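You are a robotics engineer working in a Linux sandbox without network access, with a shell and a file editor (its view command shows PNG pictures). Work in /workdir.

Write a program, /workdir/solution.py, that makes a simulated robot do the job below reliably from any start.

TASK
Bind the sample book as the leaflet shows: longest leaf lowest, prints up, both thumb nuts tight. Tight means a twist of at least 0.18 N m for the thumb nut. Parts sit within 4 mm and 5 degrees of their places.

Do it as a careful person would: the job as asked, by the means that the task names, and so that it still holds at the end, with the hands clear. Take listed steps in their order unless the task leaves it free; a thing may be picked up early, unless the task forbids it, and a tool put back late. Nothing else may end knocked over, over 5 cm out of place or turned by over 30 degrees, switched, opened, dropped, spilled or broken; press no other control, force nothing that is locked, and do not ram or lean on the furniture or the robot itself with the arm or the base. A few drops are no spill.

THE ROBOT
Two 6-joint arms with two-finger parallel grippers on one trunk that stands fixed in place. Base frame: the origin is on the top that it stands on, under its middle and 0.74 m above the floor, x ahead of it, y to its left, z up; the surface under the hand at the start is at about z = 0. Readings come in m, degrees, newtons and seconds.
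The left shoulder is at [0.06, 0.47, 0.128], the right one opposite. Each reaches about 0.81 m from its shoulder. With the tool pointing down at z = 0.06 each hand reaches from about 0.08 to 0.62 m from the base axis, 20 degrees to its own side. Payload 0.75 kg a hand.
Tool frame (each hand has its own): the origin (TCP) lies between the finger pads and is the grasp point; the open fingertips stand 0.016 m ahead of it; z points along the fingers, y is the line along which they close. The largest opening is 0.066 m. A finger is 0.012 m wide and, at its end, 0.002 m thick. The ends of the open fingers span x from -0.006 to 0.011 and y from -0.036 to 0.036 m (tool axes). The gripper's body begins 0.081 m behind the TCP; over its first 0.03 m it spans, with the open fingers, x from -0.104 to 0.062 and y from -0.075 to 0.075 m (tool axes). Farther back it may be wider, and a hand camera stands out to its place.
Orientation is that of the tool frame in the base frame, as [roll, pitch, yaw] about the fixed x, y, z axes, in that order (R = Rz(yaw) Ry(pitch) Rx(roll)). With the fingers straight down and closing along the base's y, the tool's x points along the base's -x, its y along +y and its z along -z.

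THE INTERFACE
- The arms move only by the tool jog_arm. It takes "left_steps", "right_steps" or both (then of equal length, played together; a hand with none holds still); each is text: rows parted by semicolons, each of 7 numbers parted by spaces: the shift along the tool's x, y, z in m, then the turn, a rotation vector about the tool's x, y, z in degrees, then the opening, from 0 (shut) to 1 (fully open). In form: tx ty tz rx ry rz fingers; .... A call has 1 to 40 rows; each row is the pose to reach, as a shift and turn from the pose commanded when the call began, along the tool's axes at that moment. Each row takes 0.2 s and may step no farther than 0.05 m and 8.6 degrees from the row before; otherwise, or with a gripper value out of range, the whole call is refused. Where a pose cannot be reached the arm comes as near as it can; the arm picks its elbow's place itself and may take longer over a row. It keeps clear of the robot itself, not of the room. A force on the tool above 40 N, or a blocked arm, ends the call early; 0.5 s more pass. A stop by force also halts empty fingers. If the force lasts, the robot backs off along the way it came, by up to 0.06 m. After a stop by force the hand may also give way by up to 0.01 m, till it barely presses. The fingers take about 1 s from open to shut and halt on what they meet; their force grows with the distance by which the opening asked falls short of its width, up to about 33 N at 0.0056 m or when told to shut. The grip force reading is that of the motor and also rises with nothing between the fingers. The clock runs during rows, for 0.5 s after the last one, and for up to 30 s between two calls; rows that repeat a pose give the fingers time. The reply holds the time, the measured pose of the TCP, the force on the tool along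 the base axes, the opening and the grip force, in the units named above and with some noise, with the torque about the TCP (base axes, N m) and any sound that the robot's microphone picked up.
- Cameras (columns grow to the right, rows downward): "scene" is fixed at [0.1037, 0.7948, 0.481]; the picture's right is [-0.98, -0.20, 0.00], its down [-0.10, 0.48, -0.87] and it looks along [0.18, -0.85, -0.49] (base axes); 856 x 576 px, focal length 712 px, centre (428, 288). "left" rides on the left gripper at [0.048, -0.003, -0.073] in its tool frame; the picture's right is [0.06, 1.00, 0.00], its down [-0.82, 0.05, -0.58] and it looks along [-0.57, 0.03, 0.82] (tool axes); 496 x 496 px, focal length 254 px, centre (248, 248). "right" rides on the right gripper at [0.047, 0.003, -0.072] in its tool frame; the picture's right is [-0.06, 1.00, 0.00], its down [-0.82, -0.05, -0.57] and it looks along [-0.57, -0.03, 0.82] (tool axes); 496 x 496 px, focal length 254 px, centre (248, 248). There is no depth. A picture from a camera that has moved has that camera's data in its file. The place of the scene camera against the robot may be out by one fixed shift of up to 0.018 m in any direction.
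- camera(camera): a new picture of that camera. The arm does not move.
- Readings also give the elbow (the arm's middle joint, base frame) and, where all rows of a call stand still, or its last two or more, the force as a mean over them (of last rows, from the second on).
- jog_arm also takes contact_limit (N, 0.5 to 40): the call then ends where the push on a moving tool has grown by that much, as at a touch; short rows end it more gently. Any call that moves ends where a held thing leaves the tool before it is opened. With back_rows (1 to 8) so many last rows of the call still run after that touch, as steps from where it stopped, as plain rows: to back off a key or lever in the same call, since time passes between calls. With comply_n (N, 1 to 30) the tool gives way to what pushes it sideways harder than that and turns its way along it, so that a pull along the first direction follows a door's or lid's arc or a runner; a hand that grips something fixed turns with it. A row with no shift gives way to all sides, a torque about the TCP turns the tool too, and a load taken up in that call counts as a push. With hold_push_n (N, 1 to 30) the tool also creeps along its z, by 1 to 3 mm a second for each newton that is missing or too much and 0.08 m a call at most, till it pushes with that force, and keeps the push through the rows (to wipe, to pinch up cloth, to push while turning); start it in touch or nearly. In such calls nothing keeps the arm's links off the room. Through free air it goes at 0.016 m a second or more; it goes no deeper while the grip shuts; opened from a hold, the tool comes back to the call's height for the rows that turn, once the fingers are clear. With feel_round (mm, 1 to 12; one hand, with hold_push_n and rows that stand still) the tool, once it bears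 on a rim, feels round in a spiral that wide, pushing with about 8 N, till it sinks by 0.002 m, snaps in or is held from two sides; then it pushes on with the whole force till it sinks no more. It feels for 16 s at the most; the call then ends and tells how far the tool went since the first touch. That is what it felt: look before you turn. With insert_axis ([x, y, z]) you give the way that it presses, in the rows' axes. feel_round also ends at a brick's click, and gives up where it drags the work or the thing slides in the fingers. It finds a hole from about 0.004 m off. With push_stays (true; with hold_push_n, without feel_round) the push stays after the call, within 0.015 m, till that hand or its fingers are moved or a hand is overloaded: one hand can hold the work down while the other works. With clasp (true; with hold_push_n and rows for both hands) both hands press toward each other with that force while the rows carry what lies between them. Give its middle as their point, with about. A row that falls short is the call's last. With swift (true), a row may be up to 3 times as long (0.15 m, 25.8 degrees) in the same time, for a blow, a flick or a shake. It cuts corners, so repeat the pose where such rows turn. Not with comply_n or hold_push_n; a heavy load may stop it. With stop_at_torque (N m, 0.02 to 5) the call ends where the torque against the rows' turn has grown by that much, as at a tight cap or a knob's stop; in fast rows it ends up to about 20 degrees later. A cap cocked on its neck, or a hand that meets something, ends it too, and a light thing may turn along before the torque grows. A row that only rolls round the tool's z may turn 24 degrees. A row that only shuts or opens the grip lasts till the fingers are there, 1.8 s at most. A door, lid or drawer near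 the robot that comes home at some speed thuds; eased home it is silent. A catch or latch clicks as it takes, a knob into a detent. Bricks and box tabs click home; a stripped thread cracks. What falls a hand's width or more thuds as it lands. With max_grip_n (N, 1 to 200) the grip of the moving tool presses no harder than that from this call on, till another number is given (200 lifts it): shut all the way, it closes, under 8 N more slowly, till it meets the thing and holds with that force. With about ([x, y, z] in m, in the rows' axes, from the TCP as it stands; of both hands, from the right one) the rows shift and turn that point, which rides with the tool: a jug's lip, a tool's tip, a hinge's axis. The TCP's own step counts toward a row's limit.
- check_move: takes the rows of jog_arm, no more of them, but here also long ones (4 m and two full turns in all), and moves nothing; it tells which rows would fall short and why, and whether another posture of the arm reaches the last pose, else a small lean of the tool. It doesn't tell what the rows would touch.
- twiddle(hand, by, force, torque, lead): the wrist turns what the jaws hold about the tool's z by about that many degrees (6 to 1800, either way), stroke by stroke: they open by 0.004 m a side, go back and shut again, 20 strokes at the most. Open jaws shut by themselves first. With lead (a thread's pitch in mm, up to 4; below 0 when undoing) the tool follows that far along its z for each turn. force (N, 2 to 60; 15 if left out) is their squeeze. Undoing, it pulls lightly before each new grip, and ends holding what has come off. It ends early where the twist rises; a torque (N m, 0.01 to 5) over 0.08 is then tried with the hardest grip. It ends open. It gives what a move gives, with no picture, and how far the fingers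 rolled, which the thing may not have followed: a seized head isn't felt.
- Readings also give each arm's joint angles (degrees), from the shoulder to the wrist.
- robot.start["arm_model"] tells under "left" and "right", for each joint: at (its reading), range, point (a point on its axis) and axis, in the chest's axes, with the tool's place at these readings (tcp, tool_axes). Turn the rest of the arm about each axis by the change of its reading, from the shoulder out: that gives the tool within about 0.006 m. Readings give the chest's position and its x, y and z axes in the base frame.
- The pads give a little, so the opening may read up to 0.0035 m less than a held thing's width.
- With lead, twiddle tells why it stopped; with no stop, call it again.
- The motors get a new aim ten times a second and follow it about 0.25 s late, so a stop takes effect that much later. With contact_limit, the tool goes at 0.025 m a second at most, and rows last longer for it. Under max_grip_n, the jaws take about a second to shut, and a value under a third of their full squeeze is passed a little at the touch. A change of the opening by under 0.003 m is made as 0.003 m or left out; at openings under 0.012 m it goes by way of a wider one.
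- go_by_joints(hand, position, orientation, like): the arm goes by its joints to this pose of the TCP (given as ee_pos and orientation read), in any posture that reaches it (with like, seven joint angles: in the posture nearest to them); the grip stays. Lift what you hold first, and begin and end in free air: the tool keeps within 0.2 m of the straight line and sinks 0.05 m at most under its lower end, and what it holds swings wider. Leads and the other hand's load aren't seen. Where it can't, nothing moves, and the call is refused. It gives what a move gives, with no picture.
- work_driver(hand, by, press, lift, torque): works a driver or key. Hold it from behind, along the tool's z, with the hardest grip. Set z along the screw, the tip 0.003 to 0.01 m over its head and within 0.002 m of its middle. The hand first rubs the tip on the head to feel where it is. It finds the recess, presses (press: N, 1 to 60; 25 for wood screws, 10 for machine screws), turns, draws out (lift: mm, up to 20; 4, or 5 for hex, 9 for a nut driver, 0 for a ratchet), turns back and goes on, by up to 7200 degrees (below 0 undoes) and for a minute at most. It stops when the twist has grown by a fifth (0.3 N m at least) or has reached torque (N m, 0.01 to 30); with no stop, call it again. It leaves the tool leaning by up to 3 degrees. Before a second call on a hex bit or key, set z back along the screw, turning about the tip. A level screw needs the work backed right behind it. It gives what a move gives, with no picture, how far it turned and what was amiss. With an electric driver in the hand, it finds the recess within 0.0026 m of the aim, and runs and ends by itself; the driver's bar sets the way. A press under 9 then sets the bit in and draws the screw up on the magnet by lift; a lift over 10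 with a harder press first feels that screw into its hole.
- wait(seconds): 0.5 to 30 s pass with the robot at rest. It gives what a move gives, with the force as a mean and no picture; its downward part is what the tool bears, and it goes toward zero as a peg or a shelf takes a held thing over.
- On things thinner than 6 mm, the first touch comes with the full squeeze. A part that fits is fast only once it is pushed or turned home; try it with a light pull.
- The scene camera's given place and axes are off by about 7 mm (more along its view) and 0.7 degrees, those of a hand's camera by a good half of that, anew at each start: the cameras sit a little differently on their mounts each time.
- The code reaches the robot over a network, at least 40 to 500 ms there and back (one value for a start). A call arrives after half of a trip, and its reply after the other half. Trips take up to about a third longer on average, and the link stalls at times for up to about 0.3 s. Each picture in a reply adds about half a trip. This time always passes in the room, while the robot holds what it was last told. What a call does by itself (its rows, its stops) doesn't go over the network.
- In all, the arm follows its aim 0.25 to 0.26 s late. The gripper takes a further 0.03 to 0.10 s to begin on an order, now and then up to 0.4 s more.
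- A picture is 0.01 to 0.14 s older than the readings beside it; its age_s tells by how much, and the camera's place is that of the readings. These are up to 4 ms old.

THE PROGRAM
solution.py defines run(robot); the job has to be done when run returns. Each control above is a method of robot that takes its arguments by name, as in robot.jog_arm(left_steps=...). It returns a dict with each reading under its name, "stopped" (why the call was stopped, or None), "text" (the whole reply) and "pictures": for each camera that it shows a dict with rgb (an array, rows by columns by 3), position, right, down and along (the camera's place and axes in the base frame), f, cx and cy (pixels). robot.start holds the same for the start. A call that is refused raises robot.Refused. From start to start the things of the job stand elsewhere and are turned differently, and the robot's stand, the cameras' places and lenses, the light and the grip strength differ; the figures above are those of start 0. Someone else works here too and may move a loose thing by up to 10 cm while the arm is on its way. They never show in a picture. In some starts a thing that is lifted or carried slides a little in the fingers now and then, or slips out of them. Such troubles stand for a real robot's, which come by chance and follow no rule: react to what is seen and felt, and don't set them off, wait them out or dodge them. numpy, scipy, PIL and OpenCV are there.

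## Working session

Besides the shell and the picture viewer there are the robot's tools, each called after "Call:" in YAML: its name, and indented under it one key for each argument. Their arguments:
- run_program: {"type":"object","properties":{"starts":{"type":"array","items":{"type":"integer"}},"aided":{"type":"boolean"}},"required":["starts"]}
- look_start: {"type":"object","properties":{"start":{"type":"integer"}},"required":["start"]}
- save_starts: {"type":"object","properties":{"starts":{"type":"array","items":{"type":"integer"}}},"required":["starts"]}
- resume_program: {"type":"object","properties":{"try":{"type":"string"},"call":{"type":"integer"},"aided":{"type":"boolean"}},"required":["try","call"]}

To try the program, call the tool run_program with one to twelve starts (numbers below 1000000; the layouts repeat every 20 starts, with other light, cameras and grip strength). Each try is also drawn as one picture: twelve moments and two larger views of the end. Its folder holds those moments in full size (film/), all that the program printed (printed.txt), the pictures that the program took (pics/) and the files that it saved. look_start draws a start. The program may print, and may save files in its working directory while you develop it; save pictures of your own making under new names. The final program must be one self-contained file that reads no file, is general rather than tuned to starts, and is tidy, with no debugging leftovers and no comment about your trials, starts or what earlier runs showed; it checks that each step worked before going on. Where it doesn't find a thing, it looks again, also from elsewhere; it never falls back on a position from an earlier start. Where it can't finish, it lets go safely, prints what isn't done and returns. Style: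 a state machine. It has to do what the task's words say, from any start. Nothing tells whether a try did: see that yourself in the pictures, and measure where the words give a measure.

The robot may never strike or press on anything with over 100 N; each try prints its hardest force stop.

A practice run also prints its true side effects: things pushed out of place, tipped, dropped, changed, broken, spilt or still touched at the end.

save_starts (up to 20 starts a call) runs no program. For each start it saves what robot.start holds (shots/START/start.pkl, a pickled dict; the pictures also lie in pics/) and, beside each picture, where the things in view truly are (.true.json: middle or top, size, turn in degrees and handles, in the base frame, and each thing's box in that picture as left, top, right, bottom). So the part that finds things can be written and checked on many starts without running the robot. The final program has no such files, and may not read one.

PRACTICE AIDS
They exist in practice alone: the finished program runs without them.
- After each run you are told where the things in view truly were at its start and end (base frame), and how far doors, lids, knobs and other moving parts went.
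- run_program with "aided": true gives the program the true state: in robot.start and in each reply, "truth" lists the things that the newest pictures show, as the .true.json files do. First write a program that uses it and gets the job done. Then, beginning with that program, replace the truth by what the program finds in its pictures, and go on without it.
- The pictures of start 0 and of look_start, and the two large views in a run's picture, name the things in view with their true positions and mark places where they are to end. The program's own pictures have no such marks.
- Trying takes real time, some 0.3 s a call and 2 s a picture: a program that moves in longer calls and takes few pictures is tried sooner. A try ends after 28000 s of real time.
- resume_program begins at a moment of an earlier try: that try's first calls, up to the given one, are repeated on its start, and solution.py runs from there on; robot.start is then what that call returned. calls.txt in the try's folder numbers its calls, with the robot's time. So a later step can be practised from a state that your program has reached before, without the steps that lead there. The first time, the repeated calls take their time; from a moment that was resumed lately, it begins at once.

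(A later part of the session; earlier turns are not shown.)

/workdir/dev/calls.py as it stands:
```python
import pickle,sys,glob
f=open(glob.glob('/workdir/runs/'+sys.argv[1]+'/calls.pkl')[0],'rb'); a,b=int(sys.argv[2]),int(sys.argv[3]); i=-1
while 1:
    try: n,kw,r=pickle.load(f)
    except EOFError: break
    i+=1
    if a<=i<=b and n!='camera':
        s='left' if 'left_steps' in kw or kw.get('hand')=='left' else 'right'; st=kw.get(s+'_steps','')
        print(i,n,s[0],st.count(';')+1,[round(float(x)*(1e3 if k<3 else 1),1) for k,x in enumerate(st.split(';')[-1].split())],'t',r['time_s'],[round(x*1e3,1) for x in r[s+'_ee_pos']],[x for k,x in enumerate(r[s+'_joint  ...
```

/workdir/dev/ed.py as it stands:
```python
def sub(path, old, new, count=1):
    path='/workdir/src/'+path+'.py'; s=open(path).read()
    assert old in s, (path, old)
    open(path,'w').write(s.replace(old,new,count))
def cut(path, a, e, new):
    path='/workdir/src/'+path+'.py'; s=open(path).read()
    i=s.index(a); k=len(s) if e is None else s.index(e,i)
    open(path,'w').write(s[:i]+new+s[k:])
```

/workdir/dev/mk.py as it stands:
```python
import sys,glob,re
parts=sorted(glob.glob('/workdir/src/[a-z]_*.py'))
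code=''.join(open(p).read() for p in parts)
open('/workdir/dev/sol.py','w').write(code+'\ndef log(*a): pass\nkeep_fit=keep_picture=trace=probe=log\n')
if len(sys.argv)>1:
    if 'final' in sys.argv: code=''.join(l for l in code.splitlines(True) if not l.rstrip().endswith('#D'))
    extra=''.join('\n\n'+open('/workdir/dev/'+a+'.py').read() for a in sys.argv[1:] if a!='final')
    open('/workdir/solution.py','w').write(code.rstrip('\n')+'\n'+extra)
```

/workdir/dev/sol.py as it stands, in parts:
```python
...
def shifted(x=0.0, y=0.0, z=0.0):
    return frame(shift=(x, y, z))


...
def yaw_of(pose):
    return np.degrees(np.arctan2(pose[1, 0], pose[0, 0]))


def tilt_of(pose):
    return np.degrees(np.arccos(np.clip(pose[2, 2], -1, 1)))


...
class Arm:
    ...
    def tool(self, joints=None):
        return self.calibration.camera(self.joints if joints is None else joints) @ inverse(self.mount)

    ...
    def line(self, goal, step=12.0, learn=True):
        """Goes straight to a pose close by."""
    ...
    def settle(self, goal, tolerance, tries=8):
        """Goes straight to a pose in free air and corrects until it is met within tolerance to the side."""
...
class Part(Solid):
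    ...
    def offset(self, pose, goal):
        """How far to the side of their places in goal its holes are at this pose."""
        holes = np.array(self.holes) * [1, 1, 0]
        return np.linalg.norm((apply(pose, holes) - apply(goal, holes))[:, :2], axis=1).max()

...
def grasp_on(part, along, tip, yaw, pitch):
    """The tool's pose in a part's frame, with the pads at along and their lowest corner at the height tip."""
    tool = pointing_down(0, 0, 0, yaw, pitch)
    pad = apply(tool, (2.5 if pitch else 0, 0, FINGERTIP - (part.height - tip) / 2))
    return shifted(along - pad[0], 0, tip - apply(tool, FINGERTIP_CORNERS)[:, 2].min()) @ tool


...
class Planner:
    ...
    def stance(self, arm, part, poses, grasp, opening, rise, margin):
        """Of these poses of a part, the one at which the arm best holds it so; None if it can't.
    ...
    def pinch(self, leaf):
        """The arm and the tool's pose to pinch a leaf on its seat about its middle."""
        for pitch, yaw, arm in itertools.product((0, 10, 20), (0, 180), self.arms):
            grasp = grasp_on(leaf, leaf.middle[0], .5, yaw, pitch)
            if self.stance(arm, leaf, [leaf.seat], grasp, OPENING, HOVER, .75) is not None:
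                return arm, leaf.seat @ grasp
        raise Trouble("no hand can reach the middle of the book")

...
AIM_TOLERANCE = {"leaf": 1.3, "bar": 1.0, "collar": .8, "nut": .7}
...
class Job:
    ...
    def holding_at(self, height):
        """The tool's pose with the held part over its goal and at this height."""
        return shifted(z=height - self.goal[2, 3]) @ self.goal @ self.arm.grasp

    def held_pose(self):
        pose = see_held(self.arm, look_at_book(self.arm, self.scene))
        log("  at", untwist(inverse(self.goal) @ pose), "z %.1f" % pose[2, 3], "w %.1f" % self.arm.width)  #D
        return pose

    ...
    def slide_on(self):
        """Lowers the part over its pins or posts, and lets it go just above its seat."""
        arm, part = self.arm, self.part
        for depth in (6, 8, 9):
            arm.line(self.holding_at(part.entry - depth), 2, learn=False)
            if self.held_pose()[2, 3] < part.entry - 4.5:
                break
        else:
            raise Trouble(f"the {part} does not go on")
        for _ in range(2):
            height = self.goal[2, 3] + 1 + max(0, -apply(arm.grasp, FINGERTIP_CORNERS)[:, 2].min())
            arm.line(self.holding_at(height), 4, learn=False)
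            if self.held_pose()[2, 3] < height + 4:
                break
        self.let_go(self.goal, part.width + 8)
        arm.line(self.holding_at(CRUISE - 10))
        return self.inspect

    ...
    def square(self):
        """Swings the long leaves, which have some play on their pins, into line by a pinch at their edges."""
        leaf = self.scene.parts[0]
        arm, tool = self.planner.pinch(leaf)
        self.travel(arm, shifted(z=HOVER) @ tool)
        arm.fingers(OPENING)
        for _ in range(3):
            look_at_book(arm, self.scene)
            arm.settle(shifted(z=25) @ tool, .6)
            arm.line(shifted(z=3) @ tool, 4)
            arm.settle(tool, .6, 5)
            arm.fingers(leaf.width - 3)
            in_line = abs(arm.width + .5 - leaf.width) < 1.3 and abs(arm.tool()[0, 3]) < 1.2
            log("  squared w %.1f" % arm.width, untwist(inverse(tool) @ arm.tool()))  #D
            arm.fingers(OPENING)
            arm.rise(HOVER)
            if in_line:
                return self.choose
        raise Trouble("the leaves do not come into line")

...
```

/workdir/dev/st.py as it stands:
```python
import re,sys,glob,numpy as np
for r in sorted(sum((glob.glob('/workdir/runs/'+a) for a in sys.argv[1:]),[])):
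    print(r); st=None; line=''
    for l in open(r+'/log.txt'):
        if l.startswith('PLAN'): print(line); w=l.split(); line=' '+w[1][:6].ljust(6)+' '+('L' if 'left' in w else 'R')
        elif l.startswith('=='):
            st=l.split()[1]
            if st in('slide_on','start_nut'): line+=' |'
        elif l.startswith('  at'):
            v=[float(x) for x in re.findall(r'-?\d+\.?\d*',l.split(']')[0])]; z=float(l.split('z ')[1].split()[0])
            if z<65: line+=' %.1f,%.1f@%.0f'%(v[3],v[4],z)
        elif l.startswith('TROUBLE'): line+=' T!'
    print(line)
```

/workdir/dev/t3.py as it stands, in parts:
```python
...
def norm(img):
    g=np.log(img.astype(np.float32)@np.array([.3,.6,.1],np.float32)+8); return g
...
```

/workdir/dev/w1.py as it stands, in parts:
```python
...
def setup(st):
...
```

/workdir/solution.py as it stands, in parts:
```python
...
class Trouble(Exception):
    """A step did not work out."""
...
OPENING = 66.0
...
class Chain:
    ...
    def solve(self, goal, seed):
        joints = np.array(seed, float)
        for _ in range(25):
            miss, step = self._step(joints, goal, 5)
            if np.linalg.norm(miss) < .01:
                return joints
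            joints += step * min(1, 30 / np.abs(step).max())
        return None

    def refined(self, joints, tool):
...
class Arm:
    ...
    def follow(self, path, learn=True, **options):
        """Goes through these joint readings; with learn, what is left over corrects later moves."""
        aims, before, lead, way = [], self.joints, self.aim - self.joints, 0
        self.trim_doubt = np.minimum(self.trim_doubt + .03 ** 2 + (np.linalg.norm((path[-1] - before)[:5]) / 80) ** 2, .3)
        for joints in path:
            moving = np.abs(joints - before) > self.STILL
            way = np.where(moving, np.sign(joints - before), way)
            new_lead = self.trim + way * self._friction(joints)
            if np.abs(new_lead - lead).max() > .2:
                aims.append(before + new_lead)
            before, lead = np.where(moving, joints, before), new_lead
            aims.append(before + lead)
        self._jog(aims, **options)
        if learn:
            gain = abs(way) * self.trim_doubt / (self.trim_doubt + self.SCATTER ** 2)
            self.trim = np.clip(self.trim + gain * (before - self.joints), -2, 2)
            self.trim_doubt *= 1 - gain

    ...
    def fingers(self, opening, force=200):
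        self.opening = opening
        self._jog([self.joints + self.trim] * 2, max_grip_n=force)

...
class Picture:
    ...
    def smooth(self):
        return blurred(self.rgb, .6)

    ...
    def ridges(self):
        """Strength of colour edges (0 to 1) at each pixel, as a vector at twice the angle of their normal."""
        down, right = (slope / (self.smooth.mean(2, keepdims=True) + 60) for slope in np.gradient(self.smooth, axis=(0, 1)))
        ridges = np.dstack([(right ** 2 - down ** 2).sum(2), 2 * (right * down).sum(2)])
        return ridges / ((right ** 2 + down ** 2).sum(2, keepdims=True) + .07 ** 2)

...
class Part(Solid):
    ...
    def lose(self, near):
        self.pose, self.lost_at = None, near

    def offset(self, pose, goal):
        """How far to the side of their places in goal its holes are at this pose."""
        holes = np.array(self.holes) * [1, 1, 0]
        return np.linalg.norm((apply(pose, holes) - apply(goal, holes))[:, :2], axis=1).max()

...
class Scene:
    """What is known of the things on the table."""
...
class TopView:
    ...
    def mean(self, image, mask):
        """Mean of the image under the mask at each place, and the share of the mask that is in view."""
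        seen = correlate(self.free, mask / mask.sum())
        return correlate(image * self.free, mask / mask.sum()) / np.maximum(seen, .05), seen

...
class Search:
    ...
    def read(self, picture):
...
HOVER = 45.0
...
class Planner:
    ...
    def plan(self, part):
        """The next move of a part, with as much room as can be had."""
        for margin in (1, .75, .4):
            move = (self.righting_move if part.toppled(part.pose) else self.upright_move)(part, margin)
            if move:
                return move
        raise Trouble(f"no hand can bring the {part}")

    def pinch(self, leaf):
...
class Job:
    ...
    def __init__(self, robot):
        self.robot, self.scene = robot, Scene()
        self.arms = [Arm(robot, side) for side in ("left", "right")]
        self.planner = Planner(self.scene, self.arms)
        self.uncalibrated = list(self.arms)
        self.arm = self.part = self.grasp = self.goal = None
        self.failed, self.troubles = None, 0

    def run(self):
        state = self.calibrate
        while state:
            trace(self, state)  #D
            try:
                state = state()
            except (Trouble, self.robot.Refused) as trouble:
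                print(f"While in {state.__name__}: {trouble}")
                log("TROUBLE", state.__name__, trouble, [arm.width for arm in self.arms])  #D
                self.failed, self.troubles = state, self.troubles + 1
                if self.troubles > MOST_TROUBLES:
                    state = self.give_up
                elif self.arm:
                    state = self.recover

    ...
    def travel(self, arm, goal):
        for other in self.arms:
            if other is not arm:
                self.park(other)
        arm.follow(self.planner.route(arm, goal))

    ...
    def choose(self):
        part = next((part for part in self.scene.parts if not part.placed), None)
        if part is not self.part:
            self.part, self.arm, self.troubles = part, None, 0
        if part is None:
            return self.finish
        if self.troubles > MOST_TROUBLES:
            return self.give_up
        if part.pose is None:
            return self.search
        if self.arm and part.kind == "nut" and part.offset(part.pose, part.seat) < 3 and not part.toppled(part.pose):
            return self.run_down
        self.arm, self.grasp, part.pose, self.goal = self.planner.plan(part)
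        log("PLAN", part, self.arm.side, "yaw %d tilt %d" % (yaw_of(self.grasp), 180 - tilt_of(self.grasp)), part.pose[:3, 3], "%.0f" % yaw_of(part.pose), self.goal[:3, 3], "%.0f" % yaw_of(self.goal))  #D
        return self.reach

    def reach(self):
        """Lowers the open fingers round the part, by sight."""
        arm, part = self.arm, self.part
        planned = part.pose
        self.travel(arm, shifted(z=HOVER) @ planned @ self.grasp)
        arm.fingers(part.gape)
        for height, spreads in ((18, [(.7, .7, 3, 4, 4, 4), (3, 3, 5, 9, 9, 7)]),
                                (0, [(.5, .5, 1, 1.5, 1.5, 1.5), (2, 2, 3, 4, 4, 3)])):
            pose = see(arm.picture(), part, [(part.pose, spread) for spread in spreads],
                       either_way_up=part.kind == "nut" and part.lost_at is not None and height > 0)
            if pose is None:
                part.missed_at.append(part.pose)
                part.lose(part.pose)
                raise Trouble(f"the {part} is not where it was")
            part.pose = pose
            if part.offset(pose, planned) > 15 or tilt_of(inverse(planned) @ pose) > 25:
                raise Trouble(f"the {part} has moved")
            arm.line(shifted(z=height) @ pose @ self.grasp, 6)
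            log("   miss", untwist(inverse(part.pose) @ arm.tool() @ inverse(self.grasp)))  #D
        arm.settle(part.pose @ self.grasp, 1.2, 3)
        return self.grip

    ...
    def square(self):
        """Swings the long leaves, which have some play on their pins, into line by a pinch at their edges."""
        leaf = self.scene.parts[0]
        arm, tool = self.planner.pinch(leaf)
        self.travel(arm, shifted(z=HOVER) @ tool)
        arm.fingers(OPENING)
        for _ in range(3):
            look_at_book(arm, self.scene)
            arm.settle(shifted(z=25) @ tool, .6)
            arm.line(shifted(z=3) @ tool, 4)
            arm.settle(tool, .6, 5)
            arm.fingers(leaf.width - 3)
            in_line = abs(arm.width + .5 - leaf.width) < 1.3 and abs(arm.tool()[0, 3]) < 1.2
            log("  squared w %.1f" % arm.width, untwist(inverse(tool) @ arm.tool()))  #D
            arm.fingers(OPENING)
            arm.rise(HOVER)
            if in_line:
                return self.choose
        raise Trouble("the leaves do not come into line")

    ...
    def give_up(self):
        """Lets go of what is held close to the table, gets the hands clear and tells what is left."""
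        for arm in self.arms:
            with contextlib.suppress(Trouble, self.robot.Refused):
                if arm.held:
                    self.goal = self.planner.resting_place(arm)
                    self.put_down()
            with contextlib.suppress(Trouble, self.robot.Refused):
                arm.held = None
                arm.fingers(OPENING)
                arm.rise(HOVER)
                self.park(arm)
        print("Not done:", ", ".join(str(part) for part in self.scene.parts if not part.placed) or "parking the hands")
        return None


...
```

View /workdir/pics/b.png

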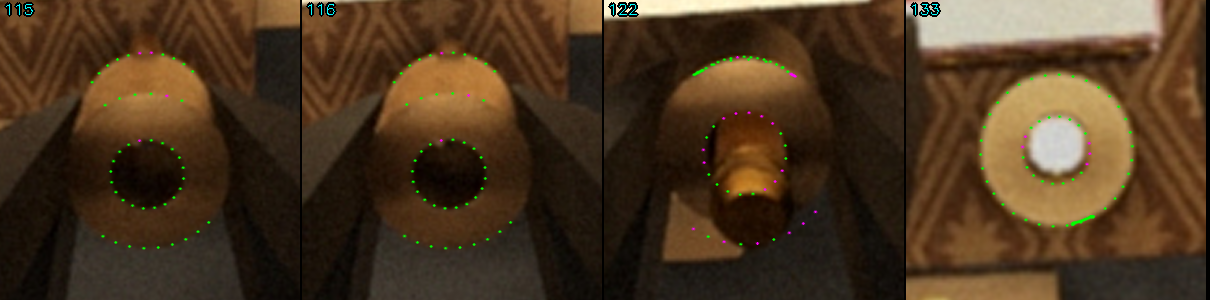

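```bash
cd /workdir/dev; export OMP_NUM_THREADS=1 OPENBLAS_NUM_THREADS=1; python3 - <<'E'
from ed import *
sub('i_job','''            if self.held_pose()[2, 3] < height + 4:''','''            if part.round or self.held_pose()[2, 3] < height + 4:''')
sub('g_plan','self.stance(arm, leaf, [leaf.seat], grasp','self.stance(arm, leaf, [shifted(z=6) @ leaf.seat], grasp')
E
python3 mk.py shim; python3 - <<'E'
from w1 import *
for st in range(20):
    job,O=setup(st)
    for p in job.scene.parts: p.pose=p.seat
    arm,t=job.planner.pinch(job.scene.parts[0]); print(st,arm.side[0],round(yaw_of(t)),round(180-tilt_of(t)),end='; ')
E
```

```text
0 l -90 0; 1 l -90 0; 2 l -90 0; 3 r -90 0; 4 l -90 0; 5 l -90 0; 6 r -90 0; 7 l -90 0; 8 l -90 0; 9 l -90 0; 10 l -90 0; 11 l -90 0; 12 l -90 0; 13 l -90 0; 14 l -90 0; 15 l -90 0; 16 l -90 0; 17 l -90 0; 18 l -90 0; 19 l -90 0; 
```

Call:
run_program:
  starts: [74,75,76,77,78,79,82,85]

```text
start 74: the program ran to its end; ended at 987 s after 533 calls; force stops 0; side effects: none; picture: runs/028_start74/film.png
truly, at the start (base frame, m): blue wave leaf middle [0.38, 0.355, 0.016], turned -90.0 degrees; red fern leaf middle [0.21, -0.185, 0.016], turned -90.0 degrees; green grass leaf middle [0.21, 0.346, 0.016], turned 94.0 degrees; purple vine leaf middle [0.377, -0.202, 0.016], turned -92.0 degrees; yellow lozenge leaf middle [0.299, 0.323, 0.016], turned -89.0 degrees; grey scroll leaf middle [0.295, -0.295, 0.016], turned -90.0 degrees; pink blossom leaf middle [0.288, -0.15, 0.016], turned 91.0 degrees; cream title leaf middle [0.3, 0.452, 0.016], turned -88.0 degrees; binding bar middle [0.368, 0.098, 0.005], turned 29.0 degrees; spacer collar middle [0.147, -0.039, 0.012], turned 157.0 degrees; spacer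 collar middle [0.392, 0.011, 0.012], turned -175.0 degrees; thumb nut middle [0.15, 0.095, 0.007], turned 118.0 degrees; thumb nut middle [0.464, 0.163, 0.007], turned 110.0 degrees; sample book back middle [0.255, 0.08, 0.028], turned -90.0 degrees; sample book leaflet middle [0.6, 0.029, 0.133], turned -92.0 degrees
truly, at the end (base frame, m): blue wave leaf middle [0.256, 0.079, 0.015], turned -91.0 degrees; red fern leaf middle [0.255, 0.07, 0.018], turned -91.0 degrees; green grass leaf middle [0.255, 0.061, 0.021], turned -91.0 degrees; purple vine leaf middle [0.255, 0.052, 0.024], turned -91.0 degrees; yellow lozenge leaf middle [0.255, 0.043, 0.027], turned -91.0 degrees; grey scroll leaf middle [0.254, 0.034, 0.03], turned -91.0 degrees; pink blossom leaf middle [0.254, 0.025, 0.033], turned -90.0 degrees; cream title leaf middle [0.254, 0.017, 0.036], turned -91.0 degrees; binding bar middle [0.254, -0.012, 0.044], turned 89.0 degrees; spacer collar middle [0.297, -0.013, 0.026], turned -104.0 degrees; spacer collar middle [0.212, -0.012, 0.026], turned -117.0 degrees; thumb nut middle [0.297, -0.013, 0.056], turned 134.0 degrees; thumb nut middle [0.211, -0.012, 0.056], turned -152.0 degrees; sample book back middle [0.255, 0.08, 0.028], turned -90.0 degrees
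The book is bound.

start 75: the program ran to its end; ended at 1199 s after 607 calls; force stops 0; side effects: none; picture: runs/028_start75/film.png
truly, at the start (base frame, m): blue wave leaf middle [0.38, 0.255, 0.016], turned -90.0 degrees; red fern leaf middle [0.21, -0.285, 0.016], turned -90.0 degrees; green grass leaf middle [0.21, 0.24, 0.016], turned 90.0 degrees; purple vine leaf middle [0.38, -0.275, 0.016], turned -90.0 degrees; yellow lozenge leaf middle [0.295, 0.215, 0.016], turned -90.0 degrees; grey scroll leaf middle [0.295, -0.395, 0.016], turned -90.0 degrees; pink blossom leaf middle [0.29, -0.246, 0.016], turned 92.0 degrees; cream title leaf middle [0.289, 0.347, 0.016], turned -92.0 degrees; binding bar middle [0.381, 0.029, 0.005], turned -155.0 degrees; spacer collar middle [0.169, -0.055, 0.012], turned 79.0 degrees; spacer collar middle [0.453, -0.122, 0.012], turned 85.0 degrees; thumb nut middle [0.14, -0.106, 0.007], turned -148.0 degrees; thumb nut middle [0.462, 0.013, 0.007], turned 154.0 degrees; sample book back middle [0.255, -0.02, 0.028], turned -90.0 degrees; sample book leaflet middle [0.61, -0.044, 0.133], turned -88.0 degrees
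truly, at the end (base frame, m): blue wave leaf middle [0.255, -0.02, 0.015], turned -91.0 degrees; red fern leaf middle [0.255, -0.03, 0.018], turned -90.0 degrees; green grass leaf middle [0.255, -0.038, 0.021], turned -91.0 degrees; purple vine leaf middle [0.255, -0.048, 0.024], turned -90.0 degrees; yellow lozenge leaf middle [0.254, -0.056, 0.027], turned -91.0 degrees; grey scroll leaf middle [0.254, -0.066, 0.03], turned -91.0 degrees; pink blossom leaf middle [0.255, -0.074, 0.033], turned -91.0 degrees; cream title leaf middle [0.255, -0.084, 0.036], turned -91.0 degrees; binding bar middle [0.253, -0.113, 0.044], turned -90.0 degrees; spacer collar middle [0.297, -0.113, 0.026], turned -113.0 degrees; spacer collar middle [0.212, -0.112, 0.026], turned 11.0 degrees; thumb nut middle [0.297, -0.113, 0.056], turned -93.0 degrees; thumb nut middle [0.211, -0.112, 0.056], turned 128.0 degrees
While in aim: the left arm was stopped (stopped in row 1 (left hand): the held thing left the tool; the commanded pose is now the measured one)
The book is bound.

start 76: the program ran to its end; ended at 1450 s after 641 calls; force stops 0; side effects: none; picture: runs/028_start76/film.png
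truly, at the start (base frame, m): blue wave leaf middle [0.419, 0.302, 0.016], turned -89.0 degrees; red fern leaf middle [0.26, -0.235, 0.016], turned -90.0 degrees; green grass leaf middle [0.274, 0.331, 0.016], turned 91.0 degrees; purple vine leaf middle [0.425, -0.25, 0.016], turned -94.0 degrees; yellow lozenge leaf middle [0.345, 0.265, 0.016], turned -90.0 degrees; grey scroll leaf middle [0.343, -0.345, 0.016], turned -95.0 degrees; pink blossom leaf middle [0.349, -0.196, 0.016], turned 90.0 degrees; cream title leaf middle [0.345, 0.411, 0.016], turned -90.0 degrees; binding bar middle [0.504, 0.285, 0.005], turned 1.0 degrees; spacer collar middle [0.211, 0.182, 0.012], turned -34.0 degrees; spacer collar middle [0.415, -0.085, 0.012], turned 78.0 degrees; thumb nut middle [0.085, 0.096, 0.007], turned 85.0 degrees; thumb nut middle [0.458, 0.012, 0.007], turned 15.0 degrees; sample book back middle [0.305, 0.03, 0.028], turned -90.0 degrees; sample book leaflet middle [0.657, 0.081, 0.133], turned -89.0 degrees
truly, at the end (base frame, m): blue wave leaf middle [0.306, 0.03, 0.015], turned -91.0 degrees; red fern leaf middle [0.306, 0.021, 0.018], turned -91.0 degrees; green grass leaf middle [0.306, 0.012, 0.021], turned -91.0 degrees; purple vine leaf middle [0.306, 0.003, 0.024], turned -91.0 degrees; yellow lozenge leaf middle [0.306, -0.006, 0.027], turned -92.0 degrees; grey scroll leaf middle [0.305, -0.015, 0.03], turned -91.0 degrees; pink blossom leaf middle [0.305, -0.024, 0.033], turned -91.0 degrees; cream title leaf middle [0.305, -0.033, 0.036], turned -92.0 degrees; binding bar middle [0.303, -0.061, 0.044], turned 89.0 degrees; spacer collar middle [0.261, -0.061, 0.026], turned -156.0 degrees; spacer collar middle [0.346, -0.062, 0.026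], turned -150.0 degrees; thumb nut middle [0.347, -0.062, 0.056], turned 124.0 degrees; thumb nut middle [0.261, -0.062, 0.056], turned 91.0 degrees
While in slide_on: the blue leaf does not go on
While in reach: the nut is not where it was
The book is bound.

start 77: the program ran to its end; ended at 1262 s after 659 calls; force stops 0; side effects: none; picture: runs/028_start77/film.png
truly, at the start (base frame, m): blue wave leaf middle [0.43, 0.305, 0.016], turned -90.0 degrees; red fern leaf middle [0.26, -0.235, 0.016], turned -90.0 degrees; green grass leaf middle [0.26, 0.285, 0.016], turned 92.0 degrees; purple vine leaf middle [0.426, -0.27, 0.016], turned -83.0 degrees; yellow lozenge leaf middle [0.342, 0.271, 0.016], turned -91.0 degrees; grey scroll leaf middle [0.343, -0.343, 0.016], turned -94.0 degrees; pink blossom leaf middle [0.345, -0.198, 0.016], turned 90.0 degrees; cream title leaf middle [0.342, 0.403, 0.016], turned -84.0 degrees; binding bar middle [0.501, 0.216, 0.005], turned -179.0 degrees; spacer collar middle [0.182, -0.086, 0.012], turned 136.0 degrees; spacer collar middle [0.529, -0.032, 0.012], turned -74.0 degrees; thumb nut middle [0.407, -0.016, 0.007], turned -18.0 degrees; thumb nut middle [0.408, 0.066, 0.007], turned -15.0 degrees; sample book back middle [0.305, 0.03, 0.028], turned -90.0 degrees; sample book leaflet middle [0.671, -0.008, 0.133], turned -90.0 degrees
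truly, at the end (base frame, m): blue wave leaf middle [0.306, 0.03, 0.015], turned -91.0 degrees; red fern leaf middle [0.306, 0.02, 0.018], turned -91.0 degrees; green grass leaf middle [0.305, 0.011, 0.021], turned -91.0 degrees; purple vine leaf middle [0.305, 0.003, 0.024], turned -91.0 degrees; yellow lozenge leaf middle [0.306, -0.006, 0.027], turned -91.0 degrees; grey scroll leaf middle [0.305, -0.015, 0.03], turned -91.0 degrees; pink blossom leaf middle [0.305, -0.025, 0.033], turned -91.0 degrees; cream title leaf middle [0.305, -0.034, 0.036], turned -91.0 degrees; binding bar middle [0.305, -0.063, 0.044], turned 90.0 degrees; spacer collar middle [0.262, -0.063, 0.026], turned 70.0 degrees; spacer collar middle [0.347, -0.063, 0.026], turned 114.0 degrees; thumb nut middle [0.347, -0.063, 0.056], turned 161.0 degrees; thumb nut middle [0.261, -0.063, 0.056], turned -80.0 degrees
While in slide_on: the blue leaf does not go on
While in slide_on: the cream leaf does not go on
While in square: the leaves do not come into line
The book is bound.

start 78: the program ran to its end; ended at 1385 s after 619 calls; force stops 0; side effects: none; picture: runs/028_start78/film.png
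truly, at the start (base frame, m): blue wave leaf middle [0.321, 0.324, 0.016], turned -93.0 degrees; red fern leaf middle [0.16, -0.235, 0.016], turned -90.0 degrees; green grass leaf middle [0.159, 0.309, 0.016], turned 91.0 degrees; purple vine leaf middle [0.336, -0.263, 0.016], turned -92.0 degrees; yellow lozenge leaf middle [0.241, 0.281, 0.016], turned -92.0 degrees; grey scroll leaf middle [0.248, -0.339, 0.016], turned -88.0 degrees; pink blossom leaf middle [0.25, -0.188, 0.016], turned 92.0 degrees; cream title leaf middle [0.245, 0.411, 0.016], turned -90.0 degrees; binding bar middle [0.326, 0.009, 0.005], turned -17.0 degrees; spacer collar middle [0.405, -0.003, 0.012], turned 166.0 degrees; spacer collar middle [0.312, 0.098, 0.012], turned -137.0 degrees; thumb nut middle [0.413, 0.119, 0.007], turned 8.0 degrees; thumb nut middle [0.51, -0.252, 0.007], turned 107.0 degrees; sample book back middle [0.205, 0.03, 0.028], turned -90.0 degrees; sample book leaflet middle [0.549, 0.004, 0.133], turned -92.0 degrees
truly, at the end (base frame, m): blue wave leaf middle [0.206, 0.03, 0.015], turned -92.0 degrees; red fern leaf middle [0.206, 0.021, 0.018], turned -91.0 degrees; green grass leaf middle [0.206, 0.012, 0.021], turned -91.0 degrees; purple vine leaf middle [0.206, 0.003, 0.024], turned -91.0 degrees; yellow lozenge leaf middle [0.205, -0.006, 0.027], turned -91.0 degrees; grey scroll leaf middle [0.205, -0.015, 0.03], turned -91.0 degrees; pink blossom leaf middle [0.205, -0.024, 0.033], turned -91.0 degrees; cream title leaf middle [0.205, -0.033, 0.036], turned -91.0 degrees; binding bar middle [0.204, -0.062, 0.044], turned -90.0 degrees; spacer collar middle [0.247, -0.063, 0.026], turned -3.0 degrees; spacer collar middle [0.161, -0.062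, 0.026], turned -95.0 degrees; thumb nut middle [0.161, -0.061, 0.056], turned 106.0 degrees; thumb nut middle [0.247, -0.062, 0.056], turned 115.0 degrees
The book is bound.

start 79: the program ran to its end; ended at 1196 s after 612 calls; force stops 0; side effects: none; picture: runs/028_start79/film.png
truly, at the start (base frame, m): blue wave leaf middle [0.378, 0.214, 0.016], turned -92.0 degrees; red fern leaf middle [0.209, -0.346, 0.016], turned -91.0 degrees; green grass leaf middle [0.219, 0.201, 0.016], turned 89.0 degrees; purple vine leaf middle [0.385, -0.345, 0.016], turned -89.0 degrees; yellow lozenge leaf middle [0.295, 0.165, 0.016], turned -90.0 degrees; grey scroll leaf middle [0.303, -0.438, 0.016], turned -90.0 degrees; pink blossom leaf middle [0.295, -0.298, 0.016], turned 90.0 degrees; cream title leaf middle [0.3, 0.298, 0.016], turned -90.0 degrees; binding bar middle [0.36, -0.046, 0.005], turned 17.0 degrees; spacer collar middle [0.453, -0.233, 0.012], turned 65.0 degrees; spacer collar middle [0.482, -0.348, 0.012], turned -16.0 degrees; thumb nut middle [0.108, 0.078, 0.007], turned -105.0 degrees; thumb nut middle [0.459, 0.046, 0.007], turned 148.0 degrees; sample book back middle [0.255, -0.07, 0.028], turned -90.0 degrees; sample book leaflet middle [0.602, -0.105, 0.133], turned -88.0 degrees
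truly, at the end (base frame, m): blue wave leaf middle [0.256, -0.071, 0.015], turned -91.0 degrees; red fern leaf middle [0.255, -0.08, 0.018], turned -91.0 degrees; green grass leaf middle [0.255, -0.089, 0.021], turned -91.0 degrees; purple vine leaf middle [0.255, -0.098, 0.024], turned -91.0 degrees; yellow lozenge leaf middle [0.255, -0.107, 0.027], turned -90.0 degrees; grey scroll leaf middle [0.255, -0.116, 0.03], turned -91.0 degrees; pink blossom leaf middle [0.255, -0.125, 0.033], turned -90.0 degrees; cream title leaf middle [0.254, -0.134, 0.036], turned -90.0 degrees; binding bar middle [0.255, -0.162, 0.044], turned -90.0 degrees; spacer collar middle [0.298, -0.163, 0.026], turned 168.0 degrees; spacer collar middle [0.212, -0.162, 0.026], turned 43.0 degrees; thumb nut middle [0.297, -0.163, 0.056], turned -51.0 degrees; thumb nut middle [0.211, -0.163, 0.056], turned -127.0 degrees; sample book back middle [0.254, -0.071, 0.028], turned -90.0 degrees
The book is bound.

start 82: the program ran to its end; ended at 1460 s after 704 calls; force stops 0; side effects: none; picture: runs/028_start82/film.png
truly, at the start (base frame, m): blue wave leaf middle [0.374, 0.221, 0.016], turned -86.0 degrees; red fern leaf middle [0.21, -0.335, 0.016], turned -90.0 degrees; green grass leaf middle [0.22, 0.225, 0.016], turned 90.0 degrees; purple vine leaf middle [0.375, -0.354, 0.016], turned -96.0 degrees; yellow lozenge leaf middle [0.295, 0.165, 0.016], turned -90.0 degrees; grey scroll leaf middle [0.291, -0.429, 0.016], turned -91.0 degrees; pink blossom leaf middle [0.292, -0.29, 0.016], turned 91.0 degrees; cream title leaf middle [0.29, 0.313, 0.016], turned -89.0 degrees; binding bar middle [0.142, -0.109, 0.005], turned 154.0 degrees; spacer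 collar middle [0.393, -0.129, 0.012], turned 109.0 degrees; spacer collar middle [0.471, -0.173, 0.012], turned 151.0 degrees; thumb nut middle [0.057, -0.068, 0.007], turned 150.0 degrees; sample book back middle [0.255, -0.07, 0.028], turned -90.0 degrees; sample book leaflet middle [0.614, -0.045, 0.133], turned -92.0 degrees
truly, at the end (base frame, m): blue wave leaf middle [0.256, -0.071, 0.015], turned -91.0 degrees; red fern leaf middle [0.255, -0.08, 0.018], turned -91.0 degrees; green grass leaf middle [0.255, -0.089, 0.021], turned -91.0 degrees; purple vine leaf middle [0.255, -0.098, 0.024], turned -90.0 degrees; yellow lozenge leaf middle [0.255, -0.106, 0.027], turned -91.0 degrees; grey scroll leaf middle [0.254, -0.116, 0.03], turned -90.0 degrees; pink blossom leaf middle [0.256, -0.124, 0.033], turned -91.0 degrees; cream title leaf middle [0.254, -0.133, 0.036], turned -90.0 degrees; binding bar middle [0.255, -0.162, 0.044], turned 90.0 degrees; spacer collar middle [0.212, -0.163, 0.026], turned 66.0 degrees; spacer collar middle [0.297, -0.163, 0.026], turned -113.0 degrees; thumb nut middle [0.297, -0.163, 0.056], turned -66.0 degrees; thumb nut middle [0.211, -0.162, 0.056], turned 109.0 degrees; sample book back middle [0.255, -0.07, 0.028], turned -90.0 degrees
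While in aim: the left arm was stopped (stopped in row 14 (left hand): the held thing left the tool; the commanded pose is now the measured one)
While in aim: the right arm was stopped (stopped in row 11 (right hand): the held thing left the tool; the commanded pose is now the measured one)
The book is bound.

start 85: the program ran to its end; ended at 1313 s after 632 calls; force stops 0; side effects: none; picture: runs/028_start85/film.png
truly, at the start (base frame, m): blue wave leaf middle [0.325, 0.266, 0.016], turned -92.0 degrees; red fern leaf middle [0.16, -0.285, 0.016], turned -90.0 degrees; purple vine leaf middle [0.332, -0.309, 0.016], turned -94.0 degrees; yellow lozenge leaf middle [0.245, 0.215, 0.016], turned -90.0 degrees; grey scroll leaf middle [0.246, -0.387, 0.016], turned -91.0 degrees; pink blossom leaf middle [0.245, -0.248, 0.016], turned 90.0 degrees; cream title leaf middle [0.245, 0.361, 0.016], turned -90.0 degrees; binding bar middle [0.346, -0.08, 0.005], turned 54.0 degrees; spacer collar middle [0.339, -0.164, 0.012], turned -87.0 degrees; spacer collar middle [0.091, -0.009, 0.012], turned -2.0 degrees; thumb nut middle [0.307, 0.057, 0.007], turned 162.0 degrees; thumb nut middle [0.366, -0.497, 0.007], turned 149.0 degrees
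truly, at the end (base frame, m): blue wave leaf middle [0.205, -0.021, 0.015], turned -90.0 degrees; red fern leaf middle [0.205, -0.03, 0.018], turned -91.0 degrees; green grass leaf middle [0.205, -0.039, 0.021], turned -90.0 degrees; purple vine leaf middle [0.205, -0.048, 0.024], turned -91.0 degrees; yellow lozenge leaf middle [0.205, -0.057, 0.027], turned -91.0 degrees; grey scroll leaf middle [0.204, -0.066, 0.03], turned -91.0 degrees; pink blossom leaf middle [0.205, -0.075, 0.033], turned -90.0 degrees; cream title leaf middle [0.204, -0.084, 0.036], turned -89.0 degrees; binding bar middle [0.205, -0.113, 0.044], turned 90.0 degrees; spacer collar middle [0.247, -0.114, 0.026], turned 55.0 degrees; spacer collar middle [0.162, -0.113, 0.026], turned 168.0 degrees; thumb nut middle [0.247, -0.113, 0.056], turned -143.0 degrees; thumb nut middle [0.161, -0.113, 0.056], turned -18.0 degrees
While in reach: the bar is not where it was
While in square: the leaves do not come into line
The book is bound.
```

```bash
cd /workdir/dev; export OMP_NUM_THREADS=1; rm -rf src028; cp -r ../src src028; grep -h "tightened" ../runs/028_*/log.txt | awk '{printf "%s ", $5}'; echo; for r in ../runs/028_*; do echo -n "${r: -2}: "; grep "squared" $r/log.txt | tr -d '[]' | awk '{printf "w%s y%s z%s; ", $3,$8,$9}'; echo; done; python3 st.py 028_start76 028_start77 | grep 'T!' | cut -c1-220
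```

```text
0.32 0.31 0.30 0.40 0.35 0.31 0.34 0.34 0.31 0.32 0.25 0.25 0.34 0.30 0.31 0.31 0.28 0.29 
74: w53.7 y-0.55 z-1.02; 
75: w54.1 y-2.16 z-1.15; w54.1 y-2.19 z-0.78; w53.6 y-0.45 z-0.57; 
76: w54.0 y-3.2 z-1.25; w53.8 y-1.08 z-1.35; 
77: w54.1 y-1.84 z-1.; w54.1 y-2.47 z-1.17; w54.1 y-1.42 z-1.2; w53.8 y-0.78 z-1.04; 
78: w53.8 y-1.11 z-0.89; 
79: w53.8 y-0.79 z-1.02; 
82: w53.8 y-0.79 z-0.64; 
85: w53.7 y-2.65 z-1.34; w53.7 y-2.6 z-1.31; w54.0 y-4.38 z-1.27; w53.7 y-0.76 z-1.4; 
 blue   L -0.2,0.8@51 0.1,0.7@48 | 0.8,1.3@42 0.7,1.3@42 0.8,1.3@42 T! -0.6,1.3@52 -0.3,-0.6@48 | -0.3,-0.5@38 -0.6,0.3@20
 nut    R T!
 blue   L 0.4,1.2@52 -0.4,0.2@47 | 0.9,1.3@42 0.9,1.2@42 0.7,1.1@42 T! 0.7,0.4@54 0.2,-0.6@47 | -0.1,0.7@39 -0.3,-0.5@19
 cream  L -0.5,0.2@52 0.1,0.4@49 | 1.0,1.1@42 0.8,1.2@42 0.6,1.0@42 T! 0.4,0.8@54 0.5,0.3@48 | 0.4,-0.5@40 0.4,-0.4@39
 nut    R 0.3,0.8@64 0.1,0.1@61 | 0.9,-0.1@57 T!
```

```bash
cd /workdir/dev; export OMP_NUM_THREADS=1; grep -A9 -m1 "== square" ../runs/028_start85/log.txt | cut -c1-110; n=$(grep -m1 "== square" ../runs/028_start85/log.txt | awk '{print $4}'); python3 calls.py 028_start85 $((n+6)) $((n+42)) | sed 's/\["left.*//; s/jog_arm l//; s/ t [0-9.]*//' | awk -F'[][]' '{print $1 "[" $4 "] [" $8 "]" $9}' | cut -c1-120; grep -h -A1 "borne 0.25" ../runs/028_*/log.txt | grep tight | cut -c1-80; grep -h "tightened" ../runs/028_start79/log.txt | cut -c1-80
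```

```text
== square call 572 t 1228
   print 6287 m 1.0 shift [ 0.99  0.07 -0.12] [-0.01  0.04 -0.02]
  squared w 53.7 [ 0.26  0.19  0.2  -0.22 -2.65 -1.34]
   print 7572 m 0.6 shift [ 0.4   0.05 -0.1 ] [-0.    0.03 -0.04]
  squared w 53.7 [ 0.38  0.25 -0.1  -0.49 -2.6  -1.31]
   print 7365 m 0.5 shift [0.31 0.02 0.12] [-0.01  0.03 -0.03]
  squared w 54.0 [ 0.17  0.21 -0.11 -0.25 -4.38 -1.27]
TROUBLE square the leaves do not come into line [65.9, 48.099999999999994]
== recover call 615 t 1287
== square call 615 t 1287
578  2 [210.0, -18.0, 50.7] [1.9, -6.2, -0.1] 0.0659 0.2 None 
579  2 [210.0, -18.0, 50.7] [1.8, -3.8, -1.6] 0.0659 0.0 None 
580  1 [210.0, -18.0, 50.7] [1.7, -2.8, -2.0] 0.0659 0.1 None 
581  1 [210.0, -18.1, 50.7] [0.8, -1.6, -0.7] 0.0659 0.1 None 
582  1 [209.7, -18.6, 52.1] [1.9, -4.8, -1.2] 0.0659 0.0 None 
583  2 [208.7, -16.4, 50.3] [-1.5, 5.5, -0.3] 0.0659 0.0 None 
584  2 [209.4, -17.6, 50.6] [-1.1, 1.8, -1.2] 0.0659 0.1 None 
585  7 [209.6, -17.9, 30.8] [-0.2, -1.1, 2.3] 0.0659 0.0 None 
586  1 [210.1, -18.4, 27.5] [-1.8, -0.3, 5.5] 0.0659 0.0 None 
587  2 [210.1, -18.4, 27.4] [-1.3, 2.3, 4.5] 0.0659 0.0 None 
588  1 [210.0, -18.4, 27.4] [-0.9, 1.0, 4.5] 0.0659 0.0 None 
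589  2 [210.0, -17.9, 27.5] [-0.2, 2.4, 5.3] 0.0659 0.0 None 
590  1 [210.0, -18.0, 27.5] [-0.4, 1.7, 2.7] 0.0659 0.0 None 
591  2 [212.0, -17.6, 27.6] [0.8, -2.9, 4.7] 0.0537 19.7 None 
592  2 [208.4, -18.9, 27.6] [0.3, -3.2, 2.2] 0.0656 0.1 None 
593  5 [208.4, -19.1, 70.4] [0.0, -0.1, -2.9] 0.0659 0.1 None 
595  3 [208.6, -18.1, 51.3] [0.1, -1.1, 2.1] 0.0659 0.0 None 
596  2 [208.8, -17.6, 50.3] [1.0, -4.9, -2.1] 0.0659 0.1 None 
597  2 [209.3, -18.0, 52.0] [0.3, -3.3, -1.5] 0.0659 0.1 None 
598  7 [209.7, -17.6, 27.9] [0.6, -0.9, 1.9] 0.0659 0.0 None 
599  1 [209.8, -18.0, 27.5] [-0.8, 0.2, 11.0] 0.0656 0.0 None 
600  2 [209.8, -18.0, 27.4] [0.0, 0.0, 11.5] 0.0656 0.0 None 
601  2 [209.7, -17.9, 27.4] [-1.6, 5.4, 3.0] 0.0656 0.1 None 
602  2 [211.9, -17.3, 27.6] [1.1, -2.8, 4.4] 0.0537 21.9 None 
603  2 [212.0, -17.4, 27.6] [0.4, 1.0, 0.6] 0.0659 0.0 None 
604  5 [212.1, -16.3, 69.8] [-0.7, -0.8, -2.2] 0.0659 0.1 None 
606  3 [209.6, -17.7, 50.2] [0.9, 0.1, 2.1] 0.0659 0.0 None 
607  7 [210.5, -17.4, 28.3] [-0.3, -1.6, 2.0] 0.0659 0.2 None 
608  1 [210.7, -17.7, 27.6] [-0.2, 0.4, 4.2] 0.0656 0.1 None 
609  1 [210.7, -17.7, 27.6] [0.0, -0.3, 8.2] 0.0656 0.1 None 
610  1 [210.7, -17.8, 27.6] [0.1, 1.5, 10.3] 0.0656 0.0 None 
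611  2 [210.7, -17.8, 27.6] [0.7, 1.6, 12.3] 0.0656 0.1 None 
612  2 [210.7, -17.8, 27.6] [-0.1, 1.9, 12.0] 0.0656 0.2 None 
613  2 [213.6, -17.5, 27.4] [0.5, 0.9, 0.4] 0.054 21.8 None 
614  2 [208.0, -17.7, 27.7] [-3.2, 5.0, 5.7] 0.0656 0.1 None 
   tightened to -9.4 borne 0.25 w 25.0 True [0.89 1.95 0.51]
   tightened to -8.0 borne 0.25 w 24.8 True [0.77 1.54 0.05]
   tightened to -9.4 borne 0.25 w 25.0 True [0.89 1.95 0.51]
   tightened to -8.0 borne 0.25 w 24.8 True [0.77 1.54 0.05]
   tightened to -6.2 borne 0.34 w 25.0 True [ 0.61  1.1  -0.08]
   tightened to -9.7 borne 0.30 w 24.8 True [0.14 1.29 0.75]
```

```bash
cd /workdir/dev; export OMP_NUM_THREADS=1 OPENBLAS_NUM_THREADS=1; python3 - <<'E'
from ed import *
sub('g_plan','grasp_on(leaf, leaf.middle[0], .5, yaw, pitch)','grasp_on(leaf, leaf.middle[0], 2.5, yaw, pitch)')
sub('i_job','''            arm.settle(shifted(z=25) @ tool, .6)
            arm.line(shifted(z=3) @ tool, 4)
            arm.settle(tool, .6, 5)
''','''            arm.settle(shifted(z=25) @ tool, 1, 4)
            arm.line(shifted(z=2) @ tool, 4)
            arm.settle(tool, .7)
''')
sub('i_job','abs(arm.tool()[0, 3]) < 1.2','abs(arm.tool()[0, 3]) < 1.4')
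sub('i_job','''        for depth in (6, 8, 9):
            arm.line(self.holding_at(part.entry - depth), 2, learn=False)
            if self.held_pose()[2, 3] < part.entry - 4.5:
                break
''','''        for depth in (6, 8, 8, 9):
            arm.line(self.holding_at(part.entry - depth), 2, learn=False)
            pose = self.held_pose()
            if pose[2, 3] < part.entry - 4.5:
                break
            if part.offset(pose, self.goal) > AIM_TOLERANCE[part.kind]:
                arm.settle(self.holding_at(part.entry + 1), .5)
''')
E
python3 mk.py shim; grep -h -A14 "TROUBLE aim" ../runs/028_*/log.txt | grep -E "found|PLAN" | cut -c1-110; awk 'length>120 && !/#D$/ {print FILENAME": "FNR": "length}' ../src/*.py
```

```text
PLAN red leaf right yaw 0 tilt 14 [ -45.15 -347.48   18.28] -90 [  0. -92.  17.] -90
   found blue leaf 0.70 [116.91  95.94  20.97] yaw -85 tilt 15
PLAN blue leaf left yaw 0 tilt 14 [116.91  95.94  20.97] -85 [  0. -92.  14.] -90
   found nut 0.94 [ 89.12 -59.4   14.41] yaw -0 tilt 179
PLAN nut right yaw -1 tilt 139 [ 89.12 -59.4   14.41] -0 [124.19   4.58  17.96] 85
../src/b_arm.py: 241: 122
../src/c_vision.py: 44: 124
```

```bash
cd /workdir/dev; export OMP_NUM_THREADS=1 OPENBLAS_NUM_THREADS=1; python3 - <<'E'
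from ed import *
sub('b_arm','''        self.trim_doubt = np.minimum(self.trim_doubt + .03 ** 2 + (np.linalg.norm((path[-1] - before)[:5]) / 80) ** 2, .3)
''','''        travel = np.linalg.norm((path[-1] - before)[:5])
        self.trim_doubt = np.minimum(self.trim_doubt + .03 ** 2 + (travel / 80) ** 2, .3)
''')
sub('c_vision','''        down, right = (slope / (self.smooth.mean(2, keepdims=True) + 60) for slope in np.gradient(self.smooth, axis=(0, 1)))
''','''        level = self.smooth.mean(2, keepdims=True) + 60
        down, right = (slope / level for slope in np.gradient(self.smooth, axis=(0, 1)))
''')
sub('i_job','''        self.travel(arm, shifted(z=HOVER) @ tool)
        arm.fingers(OPENING)
''','''        arm.fingers(OPENING)
        self.travel(arm, shifted(z=HOVER) @ tool)
''')
sub('g_plan','''        """The next move of a part, with as much room as can be had."""''','''        """The next move of a part, with as much room as can be had; or None."""''')
sub('g_plan','''        raise Trouble(f"no hand can bring the {part}")
''','''        return None
''')
sub('i_job','''        self.arm, self.grasp, part.pose, self.goal = self.planner.plan(part)
''','''        move = self.planner.plan(part)
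        if move is None:
            part.doubt()
            self.troubles += 2
            raise Trouble(f"no hand can bring the {part}")
        self.arm, self.grasp, part.pose, self.goal = move
''')
sub('i_job','''                part.missed_at.append(part.pose)
                part.lose(part.pose)
''','''                part.doubt()
''')
sub('e_scene','''    def offset(self, pose, goal):''','''    def doubt(self):
        """Gives up its place as one that may have been misjudged."""
        self.missed_at.append(self.pose)
        self.lose(self.pose)

    def offset(self, pose, goal):''')
sub('i_job','''        self.failed, self.troubles = None, 0
''','''        self.faults = Trouble, robot.Refused, ValueError, cv2.error
        self.failed, self.troubles = None, 0
''')
sub('i_job','except (Trouble, self.robot.Refused) as trouble','except self.faults as trouble')
sub('i_job','contextlib.suppress(Trouble, self.robot.Refused)','contextlib.suppress(*self.faults)',2)
sub('i_job','''        self.robot, self.scene = robot, Scene()
''','''        self.scene = Scene()
        self.robot = robot  #D
''')
E
python3 mk.py final; cd ..; wc -l solution.py; awk 'length>120 {print FNR": "length}' solution.py; grep -nE "#D|[^.]log\(|keep_|trace|open\(|pickle" solution.py; python3 - <<'E'
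import ast,re,collections
s=open('/workdir/solution.py').read(); t=ast.parse(s)
c=collections.Counter(re.findall(r'[A-Za-z_]\w*',s))
names=set()
for n in ast.walk(t):
    if isinstance(n,(ast.FunctionDef,ast.ClassDef)): names.add(n.name)
    if isinstance(n,ast.Name) and isinstance(n.ctx,ast.Store): names.add(n.id)
    if isinstance(n,ast.Attribute) and isinstance(n.ctx,ast.Store): names.add(n.attr)
    if isinstance(n,ast.arg): names.add(n.arg)
print('used once:',[n for n in names if c[n]<2])
E
grep -n "#" solution.py | grep -v "# ---" | cut -c1-150
```

```text
1883 solution.py
used once: ['__str__']
250:    STILL = np.array([.04, .05, .08, .12, .12, .25])  # smaller steps are left out
251:    SCATTER = np.array([.09, .15, .25, .14, .24, .19])  # of where a joint comes to rest
259:        self.limits[0, 4] = 10  # the wrist stays bent the same way
753:# The mean hue of each face (red less green, yellow less blue) lies on a line from glare to shade.
927:        pinned = on_book(self.pose) and self.pose[2, 3] + part.height < PIN_TOP  # the pins then hide the holes
1227:# Places along a leaf, and turns of the hand, from which the hand's camera sees the leaf's holes.
1474:# Tool poses (x, y, z, yaw, pitch) of the left hand; those of the right one are their mirror images.
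1475:FIRST_VIEWS = [(255, 150, 230, 90, 10), (260, 90, 250, 180, 20), (330, 130, 250, 45, 10)]  # base frame
1477:TABLE_VIEWS = [(x, y, 250, yaw, 25) for x, y, yaw in (  # base frame
1482:SNUG, TIGHT = .1, .26  # twists in N m; the second leaves room for the wrist's friction over the 0.18 asked
```

```bash
cd /workdir/dev; rm -rf src029; cp -r ../src src029; cp ../solution.py final029.py; cd ..; python3 -c "import solution; print('ok')"; rm -rf __pycache__
```

```text
ok
```

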